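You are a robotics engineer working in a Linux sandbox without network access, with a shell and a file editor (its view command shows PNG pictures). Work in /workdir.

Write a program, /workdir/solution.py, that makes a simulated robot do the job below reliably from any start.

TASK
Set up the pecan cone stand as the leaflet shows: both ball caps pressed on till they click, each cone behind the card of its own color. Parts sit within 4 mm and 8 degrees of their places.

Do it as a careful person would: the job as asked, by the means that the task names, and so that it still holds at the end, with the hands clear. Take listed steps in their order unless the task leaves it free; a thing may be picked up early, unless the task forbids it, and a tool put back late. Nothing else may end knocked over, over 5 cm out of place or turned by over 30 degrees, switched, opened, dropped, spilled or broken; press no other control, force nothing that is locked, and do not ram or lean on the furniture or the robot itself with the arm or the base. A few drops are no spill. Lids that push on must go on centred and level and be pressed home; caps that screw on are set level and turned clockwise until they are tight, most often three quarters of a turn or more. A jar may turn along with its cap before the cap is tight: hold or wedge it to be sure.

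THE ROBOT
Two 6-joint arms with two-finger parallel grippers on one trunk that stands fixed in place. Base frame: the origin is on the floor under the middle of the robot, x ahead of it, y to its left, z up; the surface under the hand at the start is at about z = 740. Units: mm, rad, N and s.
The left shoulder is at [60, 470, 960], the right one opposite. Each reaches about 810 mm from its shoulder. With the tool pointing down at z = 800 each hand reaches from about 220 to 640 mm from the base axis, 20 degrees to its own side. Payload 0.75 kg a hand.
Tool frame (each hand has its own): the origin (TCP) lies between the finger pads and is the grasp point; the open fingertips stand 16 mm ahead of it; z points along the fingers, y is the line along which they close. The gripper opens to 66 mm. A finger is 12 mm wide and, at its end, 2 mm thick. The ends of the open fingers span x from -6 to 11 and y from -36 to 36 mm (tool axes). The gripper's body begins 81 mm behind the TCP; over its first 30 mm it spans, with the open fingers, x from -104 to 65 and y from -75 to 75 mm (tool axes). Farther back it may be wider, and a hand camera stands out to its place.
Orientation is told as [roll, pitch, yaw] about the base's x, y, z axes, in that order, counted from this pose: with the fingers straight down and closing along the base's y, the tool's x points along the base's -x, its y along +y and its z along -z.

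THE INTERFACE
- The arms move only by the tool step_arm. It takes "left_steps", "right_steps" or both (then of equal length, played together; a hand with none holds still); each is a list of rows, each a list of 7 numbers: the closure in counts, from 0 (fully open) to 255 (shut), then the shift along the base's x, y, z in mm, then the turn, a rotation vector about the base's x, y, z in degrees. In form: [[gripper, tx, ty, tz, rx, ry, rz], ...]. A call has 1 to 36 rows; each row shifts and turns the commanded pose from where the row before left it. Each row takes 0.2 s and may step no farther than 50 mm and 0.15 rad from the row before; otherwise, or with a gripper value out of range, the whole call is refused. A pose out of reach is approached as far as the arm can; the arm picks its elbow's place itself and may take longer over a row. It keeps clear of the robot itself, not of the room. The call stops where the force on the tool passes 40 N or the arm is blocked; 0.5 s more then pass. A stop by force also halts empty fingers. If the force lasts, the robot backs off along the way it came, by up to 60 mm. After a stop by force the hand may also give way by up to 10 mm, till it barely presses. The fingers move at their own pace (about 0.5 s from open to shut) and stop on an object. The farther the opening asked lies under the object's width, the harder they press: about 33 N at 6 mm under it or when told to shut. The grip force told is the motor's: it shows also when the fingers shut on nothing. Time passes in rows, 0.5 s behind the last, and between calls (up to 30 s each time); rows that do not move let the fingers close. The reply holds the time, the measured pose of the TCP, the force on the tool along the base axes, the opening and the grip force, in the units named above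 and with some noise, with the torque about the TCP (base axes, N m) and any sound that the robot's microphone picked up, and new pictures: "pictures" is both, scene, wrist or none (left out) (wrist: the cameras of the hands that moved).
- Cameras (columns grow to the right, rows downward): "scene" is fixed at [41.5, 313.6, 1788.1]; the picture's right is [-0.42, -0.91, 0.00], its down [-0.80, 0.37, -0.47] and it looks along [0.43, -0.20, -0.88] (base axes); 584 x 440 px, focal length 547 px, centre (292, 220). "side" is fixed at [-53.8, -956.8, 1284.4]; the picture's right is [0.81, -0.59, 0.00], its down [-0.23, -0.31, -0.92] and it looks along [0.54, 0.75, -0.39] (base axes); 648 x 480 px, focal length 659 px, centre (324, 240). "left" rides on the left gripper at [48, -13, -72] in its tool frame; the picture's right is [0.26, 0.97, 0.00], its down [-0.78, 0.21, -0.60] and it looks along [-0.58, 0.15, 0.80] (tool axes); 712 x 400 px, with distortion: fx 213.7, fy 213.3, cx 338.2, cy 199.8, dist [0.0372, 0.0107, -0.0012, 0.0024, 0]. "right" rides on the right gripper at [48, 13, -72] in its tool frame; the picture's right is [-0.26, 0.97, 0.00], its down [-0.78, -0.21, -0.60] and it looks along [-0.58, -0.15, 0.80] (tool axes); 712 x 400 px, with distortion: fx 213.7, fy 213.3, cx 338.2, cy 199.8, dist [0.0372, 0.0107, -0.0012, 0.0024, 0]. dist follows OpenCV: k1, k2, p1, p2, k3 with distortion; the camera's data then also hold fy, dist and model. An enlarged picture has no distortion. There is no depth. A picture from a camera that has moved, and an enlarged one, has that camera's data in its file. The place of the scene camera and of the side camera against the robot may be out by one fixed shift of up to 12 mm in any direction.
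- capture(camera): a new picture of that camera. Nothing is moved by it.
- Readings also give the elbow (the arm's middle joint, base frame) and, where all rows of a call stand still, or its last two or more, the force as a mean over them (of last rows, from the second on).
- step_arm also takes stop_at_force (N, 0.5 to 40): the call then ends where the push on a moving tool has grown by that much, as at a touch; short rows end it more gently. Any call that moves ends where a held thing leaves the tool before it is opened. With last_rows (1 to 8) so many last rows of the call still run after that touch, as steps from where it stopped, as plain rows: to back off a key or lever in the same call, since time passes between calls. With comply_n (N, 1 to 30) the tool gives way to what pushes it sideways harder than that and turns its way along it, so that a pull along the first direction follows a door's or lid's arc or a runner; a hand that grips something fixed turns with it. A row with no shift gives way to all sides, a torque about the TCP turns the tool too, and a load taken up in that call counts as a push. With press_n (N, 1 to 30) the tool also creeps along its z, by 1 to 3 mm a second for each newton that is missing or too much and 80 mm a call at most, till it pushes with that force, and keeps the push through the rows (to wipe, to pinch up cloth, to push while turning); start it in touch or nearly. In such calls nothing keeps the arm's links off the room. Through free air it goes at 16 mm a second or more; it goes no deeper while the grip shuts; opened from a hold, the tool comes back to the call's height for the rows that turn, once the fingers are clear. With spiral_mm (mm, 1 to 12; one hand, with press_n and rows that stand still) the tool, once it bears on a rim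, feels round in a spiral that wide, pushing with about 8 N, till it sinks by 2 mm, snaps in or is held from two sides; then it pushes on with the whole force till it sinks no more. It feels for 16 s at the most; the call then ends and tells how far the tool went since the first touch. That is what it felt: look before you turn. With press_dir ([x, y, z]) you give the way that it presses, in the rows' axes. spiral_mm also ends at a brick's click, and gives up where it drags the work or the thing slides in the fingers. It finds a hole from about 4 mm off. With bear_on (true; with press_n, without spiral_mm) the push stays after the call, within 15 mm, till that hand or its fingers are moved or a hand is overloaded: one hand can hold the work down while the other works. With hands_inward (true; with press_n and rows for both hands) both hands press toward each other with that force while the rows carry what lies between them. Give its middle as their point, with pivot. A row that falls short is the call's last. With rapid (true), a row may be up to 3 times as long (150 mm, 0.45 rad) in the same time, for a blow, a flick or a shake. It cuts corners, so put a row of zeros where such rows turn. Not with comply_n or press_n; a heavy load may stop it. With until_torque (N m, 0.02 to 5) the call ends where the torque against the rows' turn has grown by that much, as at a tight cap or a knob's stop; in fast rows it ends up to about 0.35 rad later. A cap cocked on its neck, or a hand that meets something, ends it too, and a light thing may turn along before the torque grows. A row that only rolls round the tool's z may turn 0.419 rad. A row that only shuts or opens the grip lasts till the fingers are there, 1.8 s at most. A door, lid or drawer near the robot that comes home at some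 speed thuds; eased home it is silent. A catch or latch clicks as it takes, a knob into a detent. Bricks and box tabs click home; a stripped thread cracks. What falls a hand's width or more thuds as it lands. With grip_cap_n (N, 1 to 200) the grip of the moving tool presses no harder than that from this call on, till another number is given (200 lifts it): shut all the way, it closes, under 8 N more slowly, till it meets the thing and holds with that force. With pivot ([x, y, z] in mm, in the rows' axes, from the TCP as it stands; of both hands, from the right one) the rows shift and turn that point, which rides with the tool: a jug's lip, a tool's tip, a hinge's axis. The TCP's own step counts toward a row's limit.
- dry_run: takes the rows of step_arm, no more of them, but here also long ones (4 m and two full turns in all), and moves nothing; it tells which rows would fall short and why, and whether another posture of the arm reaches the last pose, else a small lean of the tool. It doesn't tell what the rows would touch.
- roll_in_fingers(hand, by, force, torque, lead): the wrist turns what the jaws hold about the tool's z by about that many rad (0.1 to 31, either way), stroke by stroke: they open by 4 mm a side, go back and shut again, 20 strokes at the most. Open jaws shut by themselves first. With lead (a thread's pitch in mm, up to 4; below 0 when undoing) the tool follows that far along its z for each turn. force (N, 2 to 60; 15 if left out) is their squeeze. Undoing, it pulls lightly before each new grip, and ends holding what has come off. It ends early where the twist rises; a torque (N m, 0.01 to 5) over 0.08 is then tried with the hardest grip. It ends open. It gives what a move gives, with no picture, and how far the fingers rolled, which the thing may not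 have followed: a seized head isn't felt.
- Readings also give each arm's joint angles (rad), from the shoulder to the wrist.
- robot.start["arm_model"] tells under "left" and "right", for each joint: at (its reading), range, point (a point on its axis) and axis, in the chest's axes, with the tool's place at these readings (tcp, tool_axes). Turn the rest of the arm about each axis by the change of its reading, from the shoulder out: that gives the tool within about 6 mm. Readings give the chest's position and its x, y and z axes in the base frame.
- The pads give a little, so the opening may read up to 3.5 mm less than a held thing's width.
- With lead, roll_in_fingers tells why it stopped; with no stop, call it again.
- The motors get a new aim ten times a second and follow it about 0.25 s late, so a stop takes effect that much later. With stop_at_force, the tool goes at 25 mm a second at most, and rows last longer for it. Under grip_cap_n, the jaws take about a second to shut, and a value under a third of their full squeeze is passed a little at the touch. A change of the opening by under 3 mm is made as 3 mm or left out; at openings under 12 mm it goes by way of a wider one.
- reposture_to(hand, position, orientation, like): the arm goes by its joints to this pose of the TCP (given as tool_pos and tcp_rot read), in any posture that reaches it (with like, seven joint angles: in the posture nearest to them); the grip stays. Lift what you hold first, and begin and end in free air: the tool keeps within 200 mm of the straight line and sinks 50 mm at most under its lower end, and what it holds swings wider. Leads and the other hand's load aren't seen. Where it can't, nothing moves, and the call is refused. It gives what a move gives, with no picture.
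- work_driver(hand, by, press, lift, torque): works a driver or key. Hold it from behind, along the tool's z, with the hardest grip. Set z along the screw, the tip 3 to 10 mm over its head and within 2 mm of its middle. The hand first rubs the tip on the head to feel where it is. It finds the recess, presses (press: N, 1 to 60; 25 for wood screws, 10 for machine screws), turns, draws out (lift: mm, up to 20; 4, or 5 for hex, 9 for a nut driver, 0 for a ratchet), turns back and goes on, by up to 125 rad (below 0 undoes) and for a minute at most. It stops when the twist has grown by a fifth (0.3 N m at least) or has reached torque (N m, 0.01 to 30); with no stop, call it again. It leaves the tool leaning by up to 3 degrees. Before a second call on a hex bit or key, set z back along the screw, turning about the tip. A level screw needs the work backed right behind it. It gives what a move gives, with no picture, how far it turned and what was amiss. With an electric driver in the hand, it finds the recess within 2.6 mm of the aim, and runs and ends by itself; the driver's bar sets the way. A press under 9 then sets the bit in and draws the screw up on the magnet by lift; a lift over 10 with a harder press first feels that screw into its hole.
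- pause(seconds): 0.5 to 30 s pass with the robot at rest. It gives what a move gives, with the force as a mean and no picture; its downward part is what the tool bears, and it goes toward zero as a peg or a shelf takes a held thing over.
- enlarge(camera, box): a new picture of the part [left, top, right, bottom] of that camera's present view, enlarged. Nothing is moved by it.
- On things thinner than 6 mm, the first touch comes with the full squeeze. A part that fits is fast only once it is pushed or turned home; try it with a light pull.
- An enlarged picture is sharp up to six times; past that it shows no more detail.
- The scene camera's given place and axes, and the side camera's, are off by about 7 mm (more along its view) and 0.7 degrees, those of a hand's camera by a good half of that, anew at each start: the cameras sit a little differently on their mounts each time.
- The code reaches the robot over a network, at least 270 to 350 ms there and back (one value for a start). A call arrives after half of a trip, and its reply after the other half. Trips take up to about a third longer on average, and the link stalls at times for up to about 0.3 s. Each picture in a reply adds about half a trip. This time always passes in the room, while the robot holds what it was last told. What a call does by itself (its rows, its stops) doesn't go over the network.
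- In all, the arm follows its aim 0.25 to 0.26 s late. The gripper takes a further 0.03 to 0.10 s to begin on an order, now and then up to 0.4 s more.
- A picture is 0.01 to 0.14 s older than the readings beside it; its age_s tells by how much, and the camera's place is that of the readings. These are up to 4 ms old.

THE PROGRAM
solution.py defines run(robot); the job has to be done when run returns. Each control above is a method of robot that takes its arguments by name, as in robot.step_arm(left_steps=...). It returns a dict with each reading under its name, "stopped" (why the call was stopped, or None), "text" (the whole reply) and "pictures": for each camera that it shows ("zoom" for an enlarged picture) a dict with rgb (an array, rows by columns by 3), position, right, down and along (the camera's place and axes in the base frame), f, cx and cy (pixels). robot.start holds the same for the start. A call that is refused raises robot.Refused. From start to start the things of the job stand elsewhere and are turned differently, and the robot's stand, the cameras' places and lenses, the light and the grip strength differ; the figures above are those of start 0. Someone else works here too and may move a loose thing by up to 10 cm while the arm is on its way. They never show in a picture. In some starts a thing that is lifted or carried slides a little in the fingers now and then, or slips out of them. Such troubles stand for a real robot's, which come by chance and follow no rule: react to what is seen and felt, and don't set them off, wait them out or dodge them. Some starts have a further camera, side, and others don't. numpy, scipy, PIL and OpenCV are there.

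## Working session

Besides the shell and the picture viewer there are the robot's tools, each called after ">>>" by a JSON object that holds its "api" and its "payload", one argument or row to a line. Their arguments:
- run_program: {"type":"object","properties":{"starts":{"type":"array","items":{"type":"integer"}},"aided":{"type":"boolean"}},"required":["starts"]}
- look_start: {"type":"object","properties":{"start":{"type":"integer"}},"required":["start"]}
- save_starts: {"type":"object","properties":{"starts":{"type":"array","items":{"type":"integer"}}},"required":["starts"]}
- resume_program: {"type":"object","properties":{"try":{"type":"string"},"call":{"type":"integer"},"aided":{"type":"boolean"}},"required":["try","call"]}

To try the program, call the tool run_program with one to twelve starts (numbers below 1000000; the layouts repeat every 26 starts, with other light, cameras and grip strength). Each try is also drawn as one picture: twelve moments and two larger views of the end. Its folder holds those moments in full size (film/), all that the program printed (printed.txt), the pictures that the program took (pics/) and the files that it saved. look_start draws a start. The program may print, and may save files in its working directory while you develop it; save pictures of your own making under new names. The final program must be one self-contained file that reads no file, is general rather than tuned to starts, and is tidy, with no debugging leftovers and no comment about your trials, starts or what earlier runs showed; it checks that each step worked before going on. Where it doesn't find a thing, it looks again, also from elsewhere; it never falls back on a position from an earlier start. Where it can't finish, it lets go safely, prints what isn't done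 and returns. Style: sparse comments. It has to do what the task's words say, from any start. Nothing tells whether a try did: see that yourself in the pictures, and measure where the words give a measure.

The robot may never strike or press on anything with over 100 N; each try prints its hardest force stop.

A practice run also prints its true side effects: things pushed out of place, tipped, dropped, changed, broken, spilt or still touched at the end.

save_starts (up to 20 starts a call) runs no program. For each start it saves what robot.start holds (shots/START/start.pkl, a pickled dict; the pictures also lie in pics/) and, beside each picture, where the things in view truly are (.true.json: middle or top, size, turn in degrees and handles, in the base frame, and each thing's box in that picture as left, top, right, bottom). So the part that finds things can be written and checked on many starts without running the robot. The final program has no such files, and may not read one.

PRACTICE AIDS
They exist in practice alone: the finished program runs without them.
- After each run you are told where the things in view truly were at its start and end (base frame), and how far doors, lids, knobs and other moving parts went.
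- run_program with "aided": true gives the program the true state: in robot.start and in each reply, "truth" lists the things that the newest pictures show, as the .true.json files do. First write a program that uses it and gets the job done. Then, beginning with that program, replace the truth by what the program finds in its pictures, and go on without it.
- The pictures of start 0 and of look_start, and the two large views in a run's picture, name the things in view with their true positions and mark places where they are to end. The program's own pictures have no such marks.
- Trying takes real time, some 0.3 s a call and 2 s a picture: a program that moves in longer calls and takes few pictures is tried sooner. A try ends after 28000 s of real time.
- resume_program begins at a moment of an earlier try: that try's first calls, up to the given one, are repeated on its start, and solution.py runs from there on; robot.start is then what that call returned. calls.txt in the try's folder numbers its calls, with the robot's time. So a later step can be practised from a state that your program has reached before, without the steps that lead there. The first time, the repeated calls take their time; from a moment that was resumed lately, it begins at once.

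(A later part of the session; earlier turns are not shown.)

```bash
cd /workdir; wc -l src/*.py dev/*.py; cat src/a_geom.py src/b_shape.py src/c_parts.py
```

```text
   107 src/a_geom.py
   155 src/b_shape.py
   127 src/c_parts.py
   386 src/d_vision.py
   252 src/e_arm.py
   161 src/f_sight.py
   208 src/g_motion.py
   249 src/h_plan.py
   158 src/i_skill.py
   179 src/j_job.py
    22 dev/aims.py
    38 dev/basic.py
    72 dev/cal.py
     1 dev/cfg.py
    20 dev/det.py
    36 dev/dimfit.py
    30 dev/dry.py
    19 dev/fake.py
    56 dev/fing.py
    72 dev/hooks.py
    17 dev/j.py
    45 dev/kin.py
     5 dev/lib.py
    32 dev/logr.py
     5 dev/mk.py
    27 dev/mkscenes.py
    23 dev/mkscenes2.py
    23 dev/models0.py
    23 dev/off.py
    14 dev/replay.py
    34 dev/t1.py
    23 dev/t2.py
    32 dev/t3.py
    16 dev/t4.py
    27 dev/viz.py
  2694 total
from copy import copy
from functools import cached_property

import cv2
import numpy as np
from scipy.sparse import csr_array
from scipy.sparse.csgraph import dijkstra
from scipy.spatial import ConvexHull
from scipy.spatial.transform import Rotation

# ---------------------------------------------------------------- geometry

X, Y, Z = np.eye(3)
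DOWN = np.diag([-1.0, 1.0, -1.0])
rad, deg, norm = np.radians, np.degrees, np.linalg.norm


def rx(a):
    c, s = np.cos(a), np.sin(a)
    return np.array([[1, 0, 0], [0, c, -s], [0, s, c]])


def ry(a):
    c, s = np.cos(a), np.sin(a)
    return np.array([[c, 0, s], [0, 1, 0], [-s, 0, c]])


def rz(a):
    c, s = np.cos(a), np.sin(a)
    return np.array([[c, -s, 0], [s, c, 0], [0, 0, 1]])


def rot(v):
    return cv2.Rodrigues(np.asarray(v, float))[0]


def rotvec(R):
    return Rotation.from_matrix(R).as_rotvec()


def pose(R=None, p=(0, 0, 0)):
    T = np.eye(4)
    if R is not None:
        T[:3, :3] = R
    T[:3, 3] = p
    return T


def at(x=0.0, y=0.0, z=0.0, yaw=0.0):
    return pose(rz(yaw), (x, y, z))


def raised(T, height):
    return at(z=height) @ T


def backed(T, distance):
    return T @ at(z=-distance)


def inv(T):
    return pose(T[:3, :3].T, -T[:3, :3].T @ T[:3, 3])


def squared_up(T):
    U, _, V = np.linalg.svd(T[:3, :3])
    return pose(U @ V, T[:3, 3])


def apply(T, P):
    return np.asarray(P) @ T[:3, :3].T + T[:3, 3]


def unit(v):
    return v / np.maximum(norm(v, axis=-1, keepdims=True), 1e-12)


def wrap(a):
    return (a + np.pi) % (2 * np.pi) - np.pi


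def yaw_of(T):
    return np.arctan2(T[1, 0] - T[0, 1], T[0, 0] + T[1, 1])


def tilt_of(T):
    return np.arccos(np.clip(T[2, 2], -1, 1))


def twist(xi, pivot):
    """The motion that turns by xi[3:] about pivot and shifts by xi[:3]."""
    R = rot(xi[3:])
    return pose(R, pivot + xi[:3] - R @ pivot)


def untwist(M, pivot):
    return np.r_[apply(M, pivot) - pivot, rotvec(M[:3, :3])]


def between(A, B, t):
    R = rot(t * rotvec(B[:3, :3] @ A[:3, :3].T)) @ A[:3, :3]
    return pose(R, A[:3, 3] + t * (B[:3, 3] - A[:3, 3]))


def turn_onto(a, b):
    axis = np.cross(a, b)
    return rot(unit(axis) * np.arctan2(norm(axis), a @ b))


# ---------------------------------------------------------------- shapes

class Shape:
    """A rigid thing: sampled edges for the cameras, convex solids for hiding and collisions."""

    def __init__(self):
        # edge columns: point, tangent, normal of face one and of face two, spacing, face one is brighter
        self.edges = np.zeros((0, 14))
        # outline columns: point on the axis, radius, slope, spacing
        self.outlines = np.zeros((0, 6))
        self.balls, self.solids, self.corners = [], [], []

    def add(self, P, t, n1, n2, gap, bright):
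        rows = np.zeros((len(P), 14))
        rows[:, 0:3], rows[:, 3:6], rows[:, 6:9], rows[:, 9:12] = P, t, n1, n2
        rows[:, 12], rows[:, 13] = gap, bright
        self.edges = np.vstack([self.edges, rows])

    def line(self, a, b, n1, n2, bright=False, gap=1.5):
        a, b = np.array(a, float), np.array(b, float)
        n = max(1, round(norm(b - a) / gap - 0.1))
        self.add(a + np.outer((np.arange(n) + 0.5) / n, b - a), unit(b - a), n1, n2, gap, bright)

    def ring(self, centre, r, wall, face=Z, bright=False):
        n = max(16, round(r * 4 / 8) * 8)
        a = (np.arange(n) + 0.5) * 2 * np.pi / n
        out = np.c_[np.cos(a), np.sin(a), 0 * a]
        self.add(centre + r * out, np.cross(Z, out), face, wall * out, 2 * np.pi * r / n, bright)

    def rim(self, x, y, z, dx, dy, wall, corner=0.0):
        """The edges of a level rectangle; its walls face out (1) or in (-1)."""
        for n, t, half, length in ((X, Y, dx, dy), (-X, Y, dx, dy), (Y, X, dy, dx), (-Y, X, dy, dx)):
            mid = np.array([x, y, z]) + n * half / 2
            if length > 5:
                reach = t * (length / 2 - corner)
                self.line(mid - reach, mid + reach, Z, wall * n, True)

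    def prism(self, outline, thick, frame):
        """The edges of a counter-clockwise outline drawn out along the z of frame."""
        P = np.c_[outline, np.zeros(len(outline))] @ frame.T
        ez = frame[:, 2]
        sides = np.cross(unit(np.roll(P, -1, 0) - P), ez)
        for i, (a, b) in enumerate(zip(P, np.roll(P, -1, 0))):
            for s in (1, -1):
                self.line(a + s * ez * thick / 2, b + s * ez * thick / 2, sides[i], s * ez)
            if thick > 5:
                self.line(a - ez * thick / 2, a + ez * thick / 2, sides[i], sides[i - 1])

    def solid(self, points):
        points = np.array(points, float)
        self.solids.append(np.unique(ConvexHull(points).equations.round(5), axis=0))
        self.corners.append(points)

    def box(self, xs, ys, zs):
        self.solid([(x, y, z) for x in xs for y in ys for z in zs])

    def turned(self, x, y, z0, r0, z1, r1, drawn=True):
        """An upright cylinder or cone."""
        n = round((z1 - z0) / 1.5 - 0.1)
        t = (np.arange(n) + 0.5) / n
        one = np.ones(n)
        rows = np.c_[x * one, y * one, z0 + t * (z1 - z0), r0 + t * (r1 - r0), one * (r1 - r0) / (z1 - z0), 1.5 * one]
        if drawn:
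            self.outlines = np.vstack([self.outlines, rows])
        a = np.arange(10) * np.pi / 5
        self.solid([(x + r * np.cos(b), y + r * np.sin(b), z) for z, r in ((z0, r0), (z1, r1)) for b in a])

    def peg(self, x, y, z0, z1):
        self.turned(x, y, z0, 4.0, z1 - 2, 4.0)
        self.ring(np.array([x, y, z1]), 2.4, 1)

    def seen_from(self, eye):
        """Edge points facing eye: points, tangents, directions into face one, spacings, polarities."""
        E = self.edges
        ray = unit(eye - E[:, :3])
        one, two = (ray * E[:, 6:9]).sum(1), (ray * E[:, 9:12]).sum(1)
        into = np.cross(E[:, 3:6], E[:, 6:9])
        into *= -np.sign((into * E[:, 9:12]).sum(1))[:, None]
        keep = (np.maximum(one, two) > 0.05) & (np.minimum(abs(one), abs(two) + E[:, 13]) > 0.04)
        parts = [np.c_[E[:, :6], into, E[:, 12], E[:, 13] * (one > 0.1)][keep]]
        O = self.outlines
        if len(O):
            d = eye - O[:, :3]
            cos = (O[:, 3] + O[:, 4] * d[:, 2]) / np.maximum(np.hypot(d[:, 0], d[:, 1]), 1e-6)
            for s in (1, -1):
                a = np.arctan2(d[:, 1], d[:, 0]) + s * np.arccos(np.clip(cos, -1, 1))
                out = np.c_[np.cos(a), np.sin(a), 0 * a]
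                rows = np.c_[O[:, :3] + out * O[:, 3:4], unit(Z + out * O[:, 4:5]), -out, O[:, 5], 0 * a]
                parts.append(rows[abs(cos) < 0.9])
        for centre, r in self.balls:
            d = norm(eye - centre)
            w = (eye - centre) / d
            u = unit(np.cross(w, X + 0.31 * Y))
            a = np.arange(48)[:, None] * np.pi / 24
            out = np.cos(a) * u + np.sin(a) * np.cross(w, u)
            P = centre + w * r * r / d + out * r * np.sqrt(max(1 - (r / d) ** 2, 0))
            parts.append(np.c_[P, np.cross(w, out), -out, np.full(48, r * np.pi / 24), np.zeros(48)])
        return np.vstack(parts)

    def bound(self, pitch=5.0):
        P = np.vstack(self.corners)
        self.middle = (P.min(0) + P.max(0)) / 2
        self.radius = norm(P - self.middle, axis=1).max()
        self.box_half = np.ptp(P, axis=0) / 2
        self.wires = np.unique(np.vstack([hull_wires(c, pitch) for c in self.corners]).round(2), axis=0)
        return self


def hull_wires(corners, pitch):
    """Points along the edges of a convex solid."""
    hull = ConvexHull(corners)
    points = [corners]
    for face, plane, neighbours in zip(hull.simplices, hull.equations, hull.neighbors):
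        for k, other in enumerate(neighbours):
            a, b = corners[np.sort(np.delete(face, k))]
            if plane[:3] @ hull.equations[other, :3] < 0.999:
                points.append(np.linspace(a, b, int(norm(b - a) / pitch) + 2))
    return np.vstack(points)


def depth_in(shape, P):
    """How far the points lie inside the shape; below zero outside."""
    return np.max([-(P @ S[:, :3].T + S[:, 3]).max(1) for S in shape.solids], axis=0)


def hides(shape, eye, P, grow):
    """Which points the shape hides from eye, all in its own frame."""
    d = P - eye
    along = np.clip(d @ (shape.middle - eye) / (d * d).sum(1), 0, 1)
    near = np.flatnonzero(norm(eye + d * along[:, None] - shape.middle, axis=1) < shape.radius + max(grow, 0))
    hidden = np.zeros(len(P), bool)
    if len(near):
        d = d[near]
        end = 1 - 1.0 / norm(d, axis=1)
        for S in shape.solids:
            rate = d @ S[:, :3].T + 1e-9
            t = (grow - S[:, :3] @ eye - S[:, 3]) / rate
            enter = np.where(rate < 0, t, 0).max(1)
            leave = np.where(rate > 0, t, 1).min(1)
            hidden[near] |= (enter < np.minimum(leave, end)) & (enter > 0)
    return hidden


def gap(a, b, limit):
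    """About the least distance between two things, up to limit; below zero where they overlap."""
    if norm(a.middle - b.middle) > a.shape.radius + b.shape.radius + limit:
        return limit
    for one, other in ((a, b), (b, a)):
        P = apply(inv(other.T) @ one.T, one.shape.wires)
        P = P[(abs(P - other.shape.middle) < other.shape.box_half + max(limit, 0)).all(1)]
        if len(P):
            limit = min(limit, -depth_in(other.shape, P).max())
    return limit


# ---------------------------------------------------------------- the kit

TABLE = 740.0
COLOURS = {"red": -68.0, "green": 0.0, "blue": 68.0}
END, FRONT, BACK = 112.0, -22.0, 50.0
CONE_SLOPE = np.arctan2(24.0 - 1.3, 112.8)


def base_shape():
    s = Shape()
    s.rim(0, 0, 16, 256, 172, 1, 7)
    s.box((-128, 128), (-86, 86), (0, 16))
    for u in (-END, END):
        s.rim(u, 14, 16, 11.2, 129.4, -1)
    for u in COLOURS.values():
        s.rim(u, -72, 16, 57.2, 3, -1)
    return s


def shelf_shape():
    s = Shape()
    s.rim(0, 0, 10, 250, 54, 1, 6)
    s.box((-125, 125), (-27, 27), (0, 10))
    for u, r in ((-END, 4.6), (-68, 16), (0, 16), (68, 16), (END, 4.6)):
        s.ring(np.array([u, 0, 10]), r, -1, Z, True)
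    return s


def board_shape():
    s = Shape()
    s.prism([(-64, 0), (64, 0), (64, 110), (6, 110), (6, 82), (-64, 82)], 10, np.array([Y, Z, X]).T)
    s.box((-5, 5), (-64, 64), (0, 82))
    s.box((-5, 5), (6, 64), (0, 110))
    s.peg(0, -36, 82, 104)
    s.peg(0, 36, 110, 132)
    return s


def post_shape():
    s = Shape()
    s.turned(0, 0, 0, 9, 70, 9)
    s.ring(np.array([0, 0, 70.7]), 8.7, 1)
    s.ring(np.array([0, 0, 0.3]), 8.7, 1, -Z)
    s.peg(0, 0, 71, 85)
    return s


def plate_shape(length, thick, height):
    s = Shape()
    x = length / 2
    s.prism([(-x, 0), (x, 0), (x, height), (-x, height)], thick, np.array([X, Z, -Y]).T)
    s.box((-x, x), (-thick / 2, thick / 2), (0, height))
    return s


def cone_shape():
    s = Shape()
    s.turned(0, 0, 0, 1.3, 112.8, 24.0)
    s.ring(np.array([0, 0, 112.8]), 24.0, 1)
    s.turned(0, 0, 112.8, 22, 122, 9, drawn=False)
    return s


def cap_shape():
    s = Shape()
    s.balls.append((np.array([0, 0, 10.9]), 11.8))
    s.solid(np.array([0, 0, 10.9]) + 11.8 * unit(np.delete(np.mgrid[-1:2, -1:2, -1:2].reshape(3, -1).T, 13, 0)))
    return s


def rack_shape():
    s = Shape()
    s.rim(0, 0, 16, 230, 156, 1, 7)
    s.box((-115, 115), (-78, 78), (0, 16))
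    return s


def leaflet_shape():
    s = Shape()
    up, out = rx(rad(-32)) @ Z, rx(rad(-32)) @ -Y
    corners = [np.array([x, 0, 8]) + h * up for x, h in ((-210, 0), (210, 0), (210, 297), (-210, 297))]
    for a, b in zip(corners, np.roll(corners, -1, 0)):
        s.line(a, b, out, unit(np.cross(b - a, out)))
    s.solid(corners + [(x, 160, 0) for x in (-210, 210)])
    return s


SHAPES = {kind: shape.bound() for kind, shape in {
    "base": base_shape(), "shelf": shelf_shape(), "board": board_shape(), "post": post_shape(),
    "sign": plate_shape(250, 16, 44), "card": plate_shape(56, 2, 40), "cone": cone_shape(), "cap": cap_shape(),
    "rack": rack_shape(), "leaflet": leaflet_shape()}.items()}

# how each kind lies on the table
RESTS = {"cone": pose(ry(np.pi / 2 - CONE_SLOPE), (-60, 0, 1.3))}


class Thing:
    def __init__(self, kind, paint=None, T=None, shape=None):
        self.kind, self.paint, self.T = kind, paint, T
        self.shape = shape or SHAPES[kind]
        self.rest = RESTS.get(kind, np.eye(4))
        self.period = {"cap": 1, "post": 1, "shelf": 180, "sign": 180}.get(kind, 360)
        # what it sits on or in, its place there, and the spread of its pose about that place and a pivot
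        self.on, self.seat, self.play, self.pivot = None, None, None, self.shape.middle
        self.blur, self.margin = 0.2, 0.0

    def __str__(self):
        return f"{self.paint} {self.kind}" if self.kind in ("cone", "card") else self.kind

    def sit(self, on, seat, play, pivot=(0, 0, 0)):
        self.on, self.seat, self.play, self.pivot = on, seat, play, np.array(pivot, float)

    @property
    def middle(self):
        return apply(self.T, self.shape.middle)


def stocked_rack():
    rack = Thing("rack", T=np.eye(4))
    parts = [Thing("board", "white", at(x, 0, 6)) for x in (-92, -42)]
    parts += [Thing("post", "white", at(8, y, 6)) for y in (-42, 42)]
    parts += [Thing("card", paint, at(72, y, 6)) for paint, y in (("blue", -44), ("red", 4), ("green", 52))]
    for part in parts:
        part.sit(rack, part.T, sliding(0.5, 0.4))
    return [rack] + parts
```

```bash
cd /workdir; cat src/d_vision.py
```

```text
# ---------------------------------------------------------------- vision

BINS = 16


def tone(rgb):
    """Brightness and two hues, on scales that don't depend on the light."""
    L = np.log(rgb + 25)
    return np.stack([L.mean(-1), 1.6 * (L[..., 0] - L[..., 1]), 1.6 * (L[..., 2] - L[..., 1])], -1)


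def edge_distances(img):
    """For each direction of brightening, then for either sense, the distance to such an edge in half pixels."""
    F = cv2.GaussianBlur(tone(img), (0, 0), 0.8)
    F = F - 0.7 * cv2.GaussianBlur(F, (0, 0), 4)
    gx, gy = (cv2.Sobel(F, cv2.CV_32F, *d, scale=1 / 8) for d in ((1, 0), (0, 1)))
    a = 0.5 * np.arctan2(2 * (gx * gy).sum(-1), (gx * gx - gy * gy).sum(-1))
    g = gx * np.cos(a)[..., None] + gy * np.sin(a)[..., None]
    a = a + np.pi * (g[..., 0] < 0)
    size = norm(g, axis=-1)
    low = max(0.008, 2.2 * np.median(size))
    dx, dy = (np.clip(size * f(a) * 10000, -3e4, 3e4).astype(np.int16) for f in (np.cos, np.sin))
    found = cv2.Canny(dx, dy, low * 10000, low * 16000, L2gradient=True) > 0
    rows, cols = np.nonzero(found)
    a = a[found]
    maps = np.empty((BINS + BINS // 2,) + found.shape, np.uint8)
    for k in range(BINS):
        mask = np.ones(found.shape, np.uint8)
        hit = abs(wrap(a - k * 2 * np.pi / BINS)) < rad(21)
        mask[rows[hit], cols[hit]] = 0
        maps[k] = np.minimum(2 * cv2.distanceTransform(mask, cv2.DIST_L2, 3) + 0.5, 255)
    maps[BINS:] = np.minimum(maps[:BINS // 2], maps[BINS // 2:BINS])
    return maps


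class Lens:
    """A camera without distortion at the pose T; screens are what stands in its way."""

    def __init__(self, T, f, c, w, h, screens=()):
        self.T, self.f, self.c, self.w, self.h, self.screens = T, f, np.array(c, float), w, h, list(screens)

    @property
    def eye(self):
        return self.T[:3, 3]

    def project(self, P):
        Q = (P - self.eye) @ self.T[:3, :3]
        depth = np.maximum(Q[..., 2:], 1e-3)
        return self.c + self.f * Q[..., :2] / depth, depth[..., 0]

    def inside(self, uv, margin=3):
        return (uv > margin).all(-1) & (uv < np.array([self.w, self.h]) - 1 - margin).all(-1)

    def slopes(self, P):
        """How the pixels of points move as the points do."""
        Q = (P - self.eye) @ self.T[:3, :3]
        R = self.T[:3, :3].T
        return (R[None, :2] - (Q[:, :2] / Q[:, 2:])[:, :, None] * R[2]) * (self.f / Q[:, 2])[:, None, None]


class View(Lens):
    """An enlarged picture of a camera."""

    def __init__(self, picture, camera=None):
        self.rgb, self.camera = np.asarray(picture["rgb"]), camera
        super().__init__(camera_pose(picture), float(picture["f"]), (picture["cx"] - 0.5, picture["cy"] - 0.5),
                         *self.rgb.shape[1::-1])
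        self.smooth = cv2.GaussianBlur(self.rgb.astype(np.float32), (0, 0), 0.7)
        self.grain = float(np.median(norm(np.diff(tone(self.smooth[::5]), axis=1), axis=-1)))
        self.paints, self.doubt = {}, (2.0, 0.3)

    @cached_property
    def distances(self):
        return edge_distances(self.smooth)

    def painted(self, paint):
        if not self.paints:
            r, g, b = np.moveaxis(np.log(self.smooth + 12), -1, 0)
            light = np.percentile(g[::4, ::4], 75)
            self.paints = {"red": (r - g > 0.62) & (g - b < 0.33 * (r - g)), "green": (g - r > 0.1) & (g - b > 0.2),
                           "blue": (b - r > 0.15) & (b > g), "dark": g < light - 0.5,
                           "white": (r - b < 0.42) & (abs(r - g) < 0.25) & (g > light - 0.6)}
        return self.paints[paint]

    def pixels(self, P):
        """Rows and columns of points, and which of them lie in the picture."""
        uv = self.project(P)[0] + 0.5
        u, v = np.clip(uv[..., 0], 0, self.w - 1), np.clip(uv[..., 1], 0, self.h - 1)
        return v.astype(np.int32), u.astype(np.int32), (u == uv[..., 0]) & (v == uv[..., 1])

    def closeness(self, P, bins, width):
        v, u, shown = self.pixels(P)
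        near = (1 / (1 + (np.arange(256) / (2 * width)) ** 2)).astype(np.float32)
        return np.where(shown, near[self.distances[bins, v, u]], 0.25)

    def covered(self, things=()):
        mask = np.zeros((self.h, self.w), np.uint8)
        for thing in self.screens + list(things):
            for corners in thing.shape.corners:
                uv, depth = self.project(apply(thing.T, corners))
                if depth.min() > 3:
                    cv2.fillConvexPoly(mask, cv2.convexHull(uv.astype(np.int32)), 1)
        return mask > 0


def camera_pose(picture):
    return squared_up(pose(np.column_stack([picture[k] for k in ("right", "down", "along")]), picture["position"]))


def in_sight(eye, P, things):
    clear = np.ones(len(P), bool)
    for thing in things:
        back = inv(thing.T)
        clear &= ~hides(thing.shape, apply(back, eye), apply(back, P), thing.blur)
    return clear


class Trace:
    """The edge points of some things that a view should show; with others None, wherever they fall."""

    def __init__(self, view, things, others=(), pitch=5.0, most=400):
        rows = [np.zeros((0, 11))]
        screens = list(things) if others is None else list({id(t): t for t in (*things, *others, *view.screens)}.values())
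        for i, thing in enumerate(things):
            eye = apply(inv(thing.T), view.eye)
            E = thing.shape.seen_from(eye)
            P = apply(thing.T, E[:, :3])
            uv, depth = view.project(P)
            ahead = view.project(P + E[:, 3:6] @ thing.T[:3, :3].T * E[:, 9:10])[0]
            ok = (view.inside(uv) | (others is None)) & (depth > 15)
            walked = np.cumsum(np.minimum(norm(ahead - uv, axis=1), pitch) * ok) // pitch
            ok &= np.diff(walked, prepend=0) > 0
            E, P = E[ok], P[ok]
            if len(E):
                ok = ~hides(thing.shape, eye, E[:, :3], -0.4) & (P[:, 2] > TABLE - 3)
                ok &= in_sight(view.eye, P, [t for t in screens if t is not thing])
                rows.append(np.c_[E[ok, :9], E[ok, 10], np.full(ok.sum(), i)])
        rows = np.vstack(rows)
        if len(rows) > most:
            rows = rows[np.linspace(0, len(rows) - 1, most).astype(int)]
        self.view, self.things, self.rows = view, list(things), rows
        self.signed, self.owner = rows[:, 9] > 0, rows[:, 10].astype(int)
        self.update()

    def __len__(self):
        return len(self.rows)

    def update(self):
        T = np.array([t.T for t in self.things])[self.owner]
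        turn = lambda v: np.einsum("nij,nj->ni", T[:, :3, :3], v)
        self.P = turn(self.rows[:, :3]) + T[:, :3, 3]
        self.uv, self.depth = self.view.project(self.P)
        self.J = self.view.slopes(self.P)
        self.along = unit(np.einsum("nij,nj->ni", self.J, turn(self.rows[:, 3:6])))
        self.across = self.along[:, ::-1] * [1, -1]
        into = np.einsum("nij,nj->ni", self.J, turn(self.rows[:, 6:9]))
        self.across *= np.where((into * self.across).sum(1) < 0, -1, 1)[:, None]

    def bins(self):
        k = np.round(np.arctan2(self.across[:, 1], self.across[:, 0]) * BINS / (2 * np.pi)).astype(int)
        return np.where(self.signed, k % BINS, BINS + k % (BINS // 2))

    def motion(self, pivot):
        """Shifts across the edges, in pixels, for a twist of the things about pivot."""
        n = np.einsum("ni,nij->nj", self.across, self.J)
        return np.c_[n, np.cross(self.P - pivot, n)]

    def measure(self, reach):
        """Offsets to the edges in the picture, across each edge, and how clear these are."""
        half = int(2 * reach) + 3
        s = np.arange(-half, half + 1) * 0.5
        grid = (self.uv[:, None, None] + self.along[:, None, None] * np.array([-1.5, 0, 1.5])[None, :, None, None]
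                + self.across[:, None, None] * s[None, None, :, None]).reshape(-1, len(s), 2).astype(np.float32)
        strip = cv2.remap(self.view.smooth, grid, None, cv2.INTER_LINEAR, borderMode=cv2.BORDER_REPLICATE)
        strip = strip.reshape(len(self), 3, len(s), 3).mean(1)
        g = (strip[:, 2:] - strip[:, :-2]) / (strip.mean(1, keepdims=True) + 25)
        g = np.stack([g.mean(-1), 1.6 * (g[..., 0] - g[..., 1]), 1.6 * (g[..., 2] - g[..., 1])], -1)
        size = norm(g, axis=-1)
        size *= ~self.signed[:, None] | (g[..., 0] > 0)
        mid, left, right = size[:, 1:-1], size[:, :-2], size[:, 2:]
        peak = (mid > left) & (mid >= right) & (mid > max(0.012, 1.3 * self.view.grain))
        s = s[2:-2]
        k = np.argmax(peak * np.sqrt(np.minimum(mid, 0.1)) * np.exp(-0.5 * (s / (0.6 * reach)) ** 2), 1)
        i = np.arange(len(self))
        mid, left, right = mid[i, k], left[i, k], right[i, k]
        offset = s[k] + 0.25 * (right - left) / np.maximum(2 * mid - left - right, 1e-9) * peak[i, k]
        return offset, peak[i, k] * np.minimum(mid / 0.04, 1)

    def hits(self):
        """How well each point lies on an edge, from 0 to 1."""
        if not len(self):
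            return np.zeros(0)
        self.update()
        offset, clear = self.measure(2.5)
        return clear * np.exp(-(offset / 1.5) ** 4)


def support(traces, thing=None):
    """The share of the points that lie on an edge, a little less where they are few."""
    hits = [t.hits()[[thing in (None, t.things[i]) for i in t.owner]] for t in traces if len(t)]
    hits = np.concatenate(hits + [np.zeros(0)])
    return float(hits.sum() / (len(hits) + 4))


def spread(shift, turn, R=None):
    """The square root of a twist's covariance: mm and degrees along the axes R."""
    L = np.diag(np.r_[np.ones(3) * shift, np.ones(3) * rad(turn)])
    return L if R is None else np.kron(np.eye(2), R) @ L


def sliding(shift, turn):
    return spread((shift, shift, 0), (0, 0, turn))[:, [0, 1, 5]]


class Freedom:
    """Views or things that may move together by the twist L @ z about pivot, with z of unit spread."""

    def __init__(self, members, L, pivot, moved=np.zeros(6)):
        self.members, self.L, self.pivot = list(members), L, np.array(pivot, float)
        self.z = np.linalg.lstsq(L, moved)[0]

    def set(self, z):
        M = twist(self.L @ z, self.pivot) @ inv(twist(self.L @ self.z, self.pivot))
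        self.z = np.array(z)
        for member in self.members:
            member.T = M @ member.T

    def moves(self, trace):
        return np.array([t in self.members for t in trace.things], float)[trace.owner] - (trace.view in self.members)

    def motion(self, trace):
        moves = self.moves(trace)
        if not moves.any():
            return np.zeros((len(trace), len(self.z)))
        return moves[:, None] * trace.motion(self.pivot + (self.L @ self.z)[:3]) @ self.L


def refine(traces, freedoms, reaches=(4, 3, 2, 2)):
    """Moves the freedoms till the edges fit; gives the covariance that is left."""
    traces = [t for t in traces if len(t)]
    cuts = np.cumsum([len(f.z) for f in freedoms])
    H = np.eye(cuts[-1])
    for reach in reaches if traces else ():
        J, r, w = [], [], []
        for trace in traces:
            trace.update()
            offset, clear = trace.measure(reach)
            J.append(np.hstack([f.motion(trace) for f in freedoms]))
            r.append(offset)
            w.append(clear)
        J, r, w = np.vstack(J), np.concatenate(r), np.concatenate(w)
        z = np.concatenate([f.z for f in freedoms])
        step = np.zeros(len(z))
        for scale in (reach * 0.6, reach * 0.4, reach * 0.3):
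            weight = w / (1 + ((r - J @ step) / scale) ** 2) ** 2
            H = (J.T * weight) @ J + np.eye(len(z))
            step = np.linalg.solve(H, J.T @ (weight * r) - z)
        for f, part in zip(freedoms, np.split(z + step, cuts[:-1])):
            f.set(part)
    for trace in traces:
        trace.update()
    return np.linalg.inv(H)


def search(traces, freedom, tries=900):
    """Finds the best fit within the freedom's spread, by a swarm of guesses that narrows down."""
    traces = [t for t in traces if len(t) and freedom.moves(t).any()]
    if not traces:
        return
    total = sum(np.count_nonzero(freedom.moves(t)) for t in traces)
    now = twist(freedom.L @ freedom.z, freedom.pivot)
    sets, J = [], []
    for t in traces:
        t.update()
        pick = np.flatnonzero(freedom.moves(t))
        pick = pick[np.linspace(0, len(pick) - 1, max(1, min(len(pick), 160 * len(pick) // total))).astype(int)]
        sets.append((t.view, t.P[pick], t.bins()[pick]))
        J.append(freedom.motion(t)[pick])
    J = np.vstack(J)
    gain, axes = np.linalg.eigh(J.T @ J / len(J))
    gain = np.sqrt(np.maximum(gain, 1e-12))

    def score(zs, width):
        xi = zs @ freedom.L.T
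        R, shift = Rotation.from_rotvec(xi[:, 3:]).as_matrix(), xi[:, None, :3]
        fit = 0
        for view, P, bins in sets:
            if view in freedom.members:
                Q = apply(now, (P - freedom.pivot - shift) @ R + freedom.pivot)
            else:
                Q = (apply(inv(now), P) - freedom.pivot) @ R.transpose(0, 2, 1) + shift + freedom.pivot
            fit = fit + view.closeness(Q, bins, width).sum(1)
        return fit / len(J) - 0.004 * (zs * zs).sum(1)

    rng = np.random.default_rng(1)
    zs = np.vstack([freedom.z, freedom.z + rng.normal(size=(2 * tries, len(gain)))])
    width = max(gain.max() / 3.5, 2.0)
    while True:
        best = zs[np.argsort(-score(zs, width))[:tries // 30]]
        if width < 1.6:
            break
        jitter = rng.normal(size=(30 * len(best), len(gain))) * np.minimum(0.6 * width / gain, 0.5) @ axes.T
        zs = np.vstack([best, np.repeat(best, 30, 0) + jitter])
        width *= 0.7
    freedom.set(best[0])


def put(group, T):
    """Moves things together, so that the first comes to T."""
    M = T @ inv(group[0].T)
    for thing in group:
        thing.T = squared_up(M @ thing.T)


def paint_share(traces, thing):
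    """How much of what lies just within the thing's edges has its colour."""
    shares = [np.zeros(0)]
    for t in traces:
        if len(t) and thing in t.things:
            u, v = (t.uv + 2.5 * t.across + 0.5)[t.owner == t.things.index(thing)].astype(int).T
            shares.append(t.view.painted(thing.paint)[np.clip(v, 0, t.view.h - 1), np.clip(u, 0, t.view.w - 1)])
    shares = np.concatenate(shares)
    return float(shares.sum() / (len(shares) + 1))


def quality(traces, thing):
    """How sure it is, from 0 to 1, that the thing and those traced with it lie where they are put."""
    if thing.paint in (None, "white"):
        return support(traces)
    return support(traces) * min(1, paint_share(traces, thing) / 0.55)


def likely_places(view, group, centre, size, level, others):
    """Poses on a level at which the edges of a group of things might lie, the likeliest first."""
    root = group[0]
    step = 3 if root.shape.radius < 80 else 6
    grid = np.mgrid[-size[0]:size[0] + 1:step, -size[1]:size[1] + 1:step].transpose(1, 2, 0) + centre[:2]
    covered = view.covered(others)
    height = level + apply(root.rest, root.shape.middle)[2]
    v, u, shown = view.pixels(np.dstack([grid, np.full(grid.shape[:2], height)]))
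    if root.paint:
        shown &= cv2.blur((view.painted(root.paint) & ~covered).astype(np.float32), (5, 5))[v, u] > 0.3
    if not shown.any():
        return []
    centre = grid[shown].mean(0)
    rows, cols = (np.flatnonzero(shown.any(axis)) for axis in (1, 0))
    grid, shown = (a[rows[0]:rows[-1] + 1, cols[0]:cols[-1] + 1] for a in (grid, shown))
    width = 0.7 * step * view.f / norm(np.r_[centre, level] - view.eye)
    near = (255 / (1 + (np.arange(256) / (2 * width)) ** 2)).astype(np.uint8)[view.distances]
    near[:, covered] = 64
    K = np.array([[view.f, 0, view.c[0]], [0, view.f, view.c[1]], [0, 0, 1]]) @ view.T[:3, :3].T
    yaws = rad(np.arange(0, root.period, 5))
    fits = np.zeros((len(yaws),) + shown.shape, np.float32)
    for fit, yaw in zip(fits, yaws):
        put(group, at(*centre, level, yaw) @ root.rest)
        trace = Trace(view, group, None, pitch=3, most=70)
        for P, k in zip(trace.P + np.r_[grid[0, 0] - centre, 0] - view.eye, trace.bins()):
            fit += cv2.warpPerspective(near[k], K @ np.c_[step * Y, step * X, P], shown.shape[::-1],
                                       flags=cv2.WARP_INVERSE_MAP | cv2.INTER_NEAREST, borderValue=64)
        fit *= shown / (255 * max(len(trace), 1))
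    places = []
    while len(places) < 7 and fits.max() > 0.36:
        i, *cell = np.unravel_index(fits.argmax(), fits.shape)
        places.append(at(*grid[tuple(cell)], level, yaws[i]) @ root.rest)
        fits[(abs(wrap(yaws - yaws[i])) < 0.4)[:, None, None] & (norm(grid - grid[tuple(cell)], axis=2) < 18)] = 0
    return places


def detect(view, group, centre, size, others, level=TABLE):
    """Fits of a group of things that rests somewhere in an area, each as quality and pose."""
    root, before = group[0], view.T
    found = []
    for T in likely_places(view, group, np.array(centre, float), size, level, others):
        put(group, T)
        ray = turn_onto(Z, unit(root.middle - view.eye))
        doubt = spread((0.1, 0.1, view.doubt[0]), view.doubt[1], ray)
        freedoms = [Freedom(group, sliding(5, 4), root.middle), Freedom([view], doubt, root.middle)]
        refine([Trace(view, group, others, most=150)], freedoms, (6, 4, 3))
        trace = Trace(view, group, others, most=9999)
        refine([trace], freedoms, (3, 2))
        shown = len(trace) / max(len(Trace(view, group, None, most=9999)), 1)
        found.append((quality([trace], root) * min(1, 0.45 + shown), root.T))
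        view.T = before
    return sorted(found, key=lambda fit: -fit[0])
```

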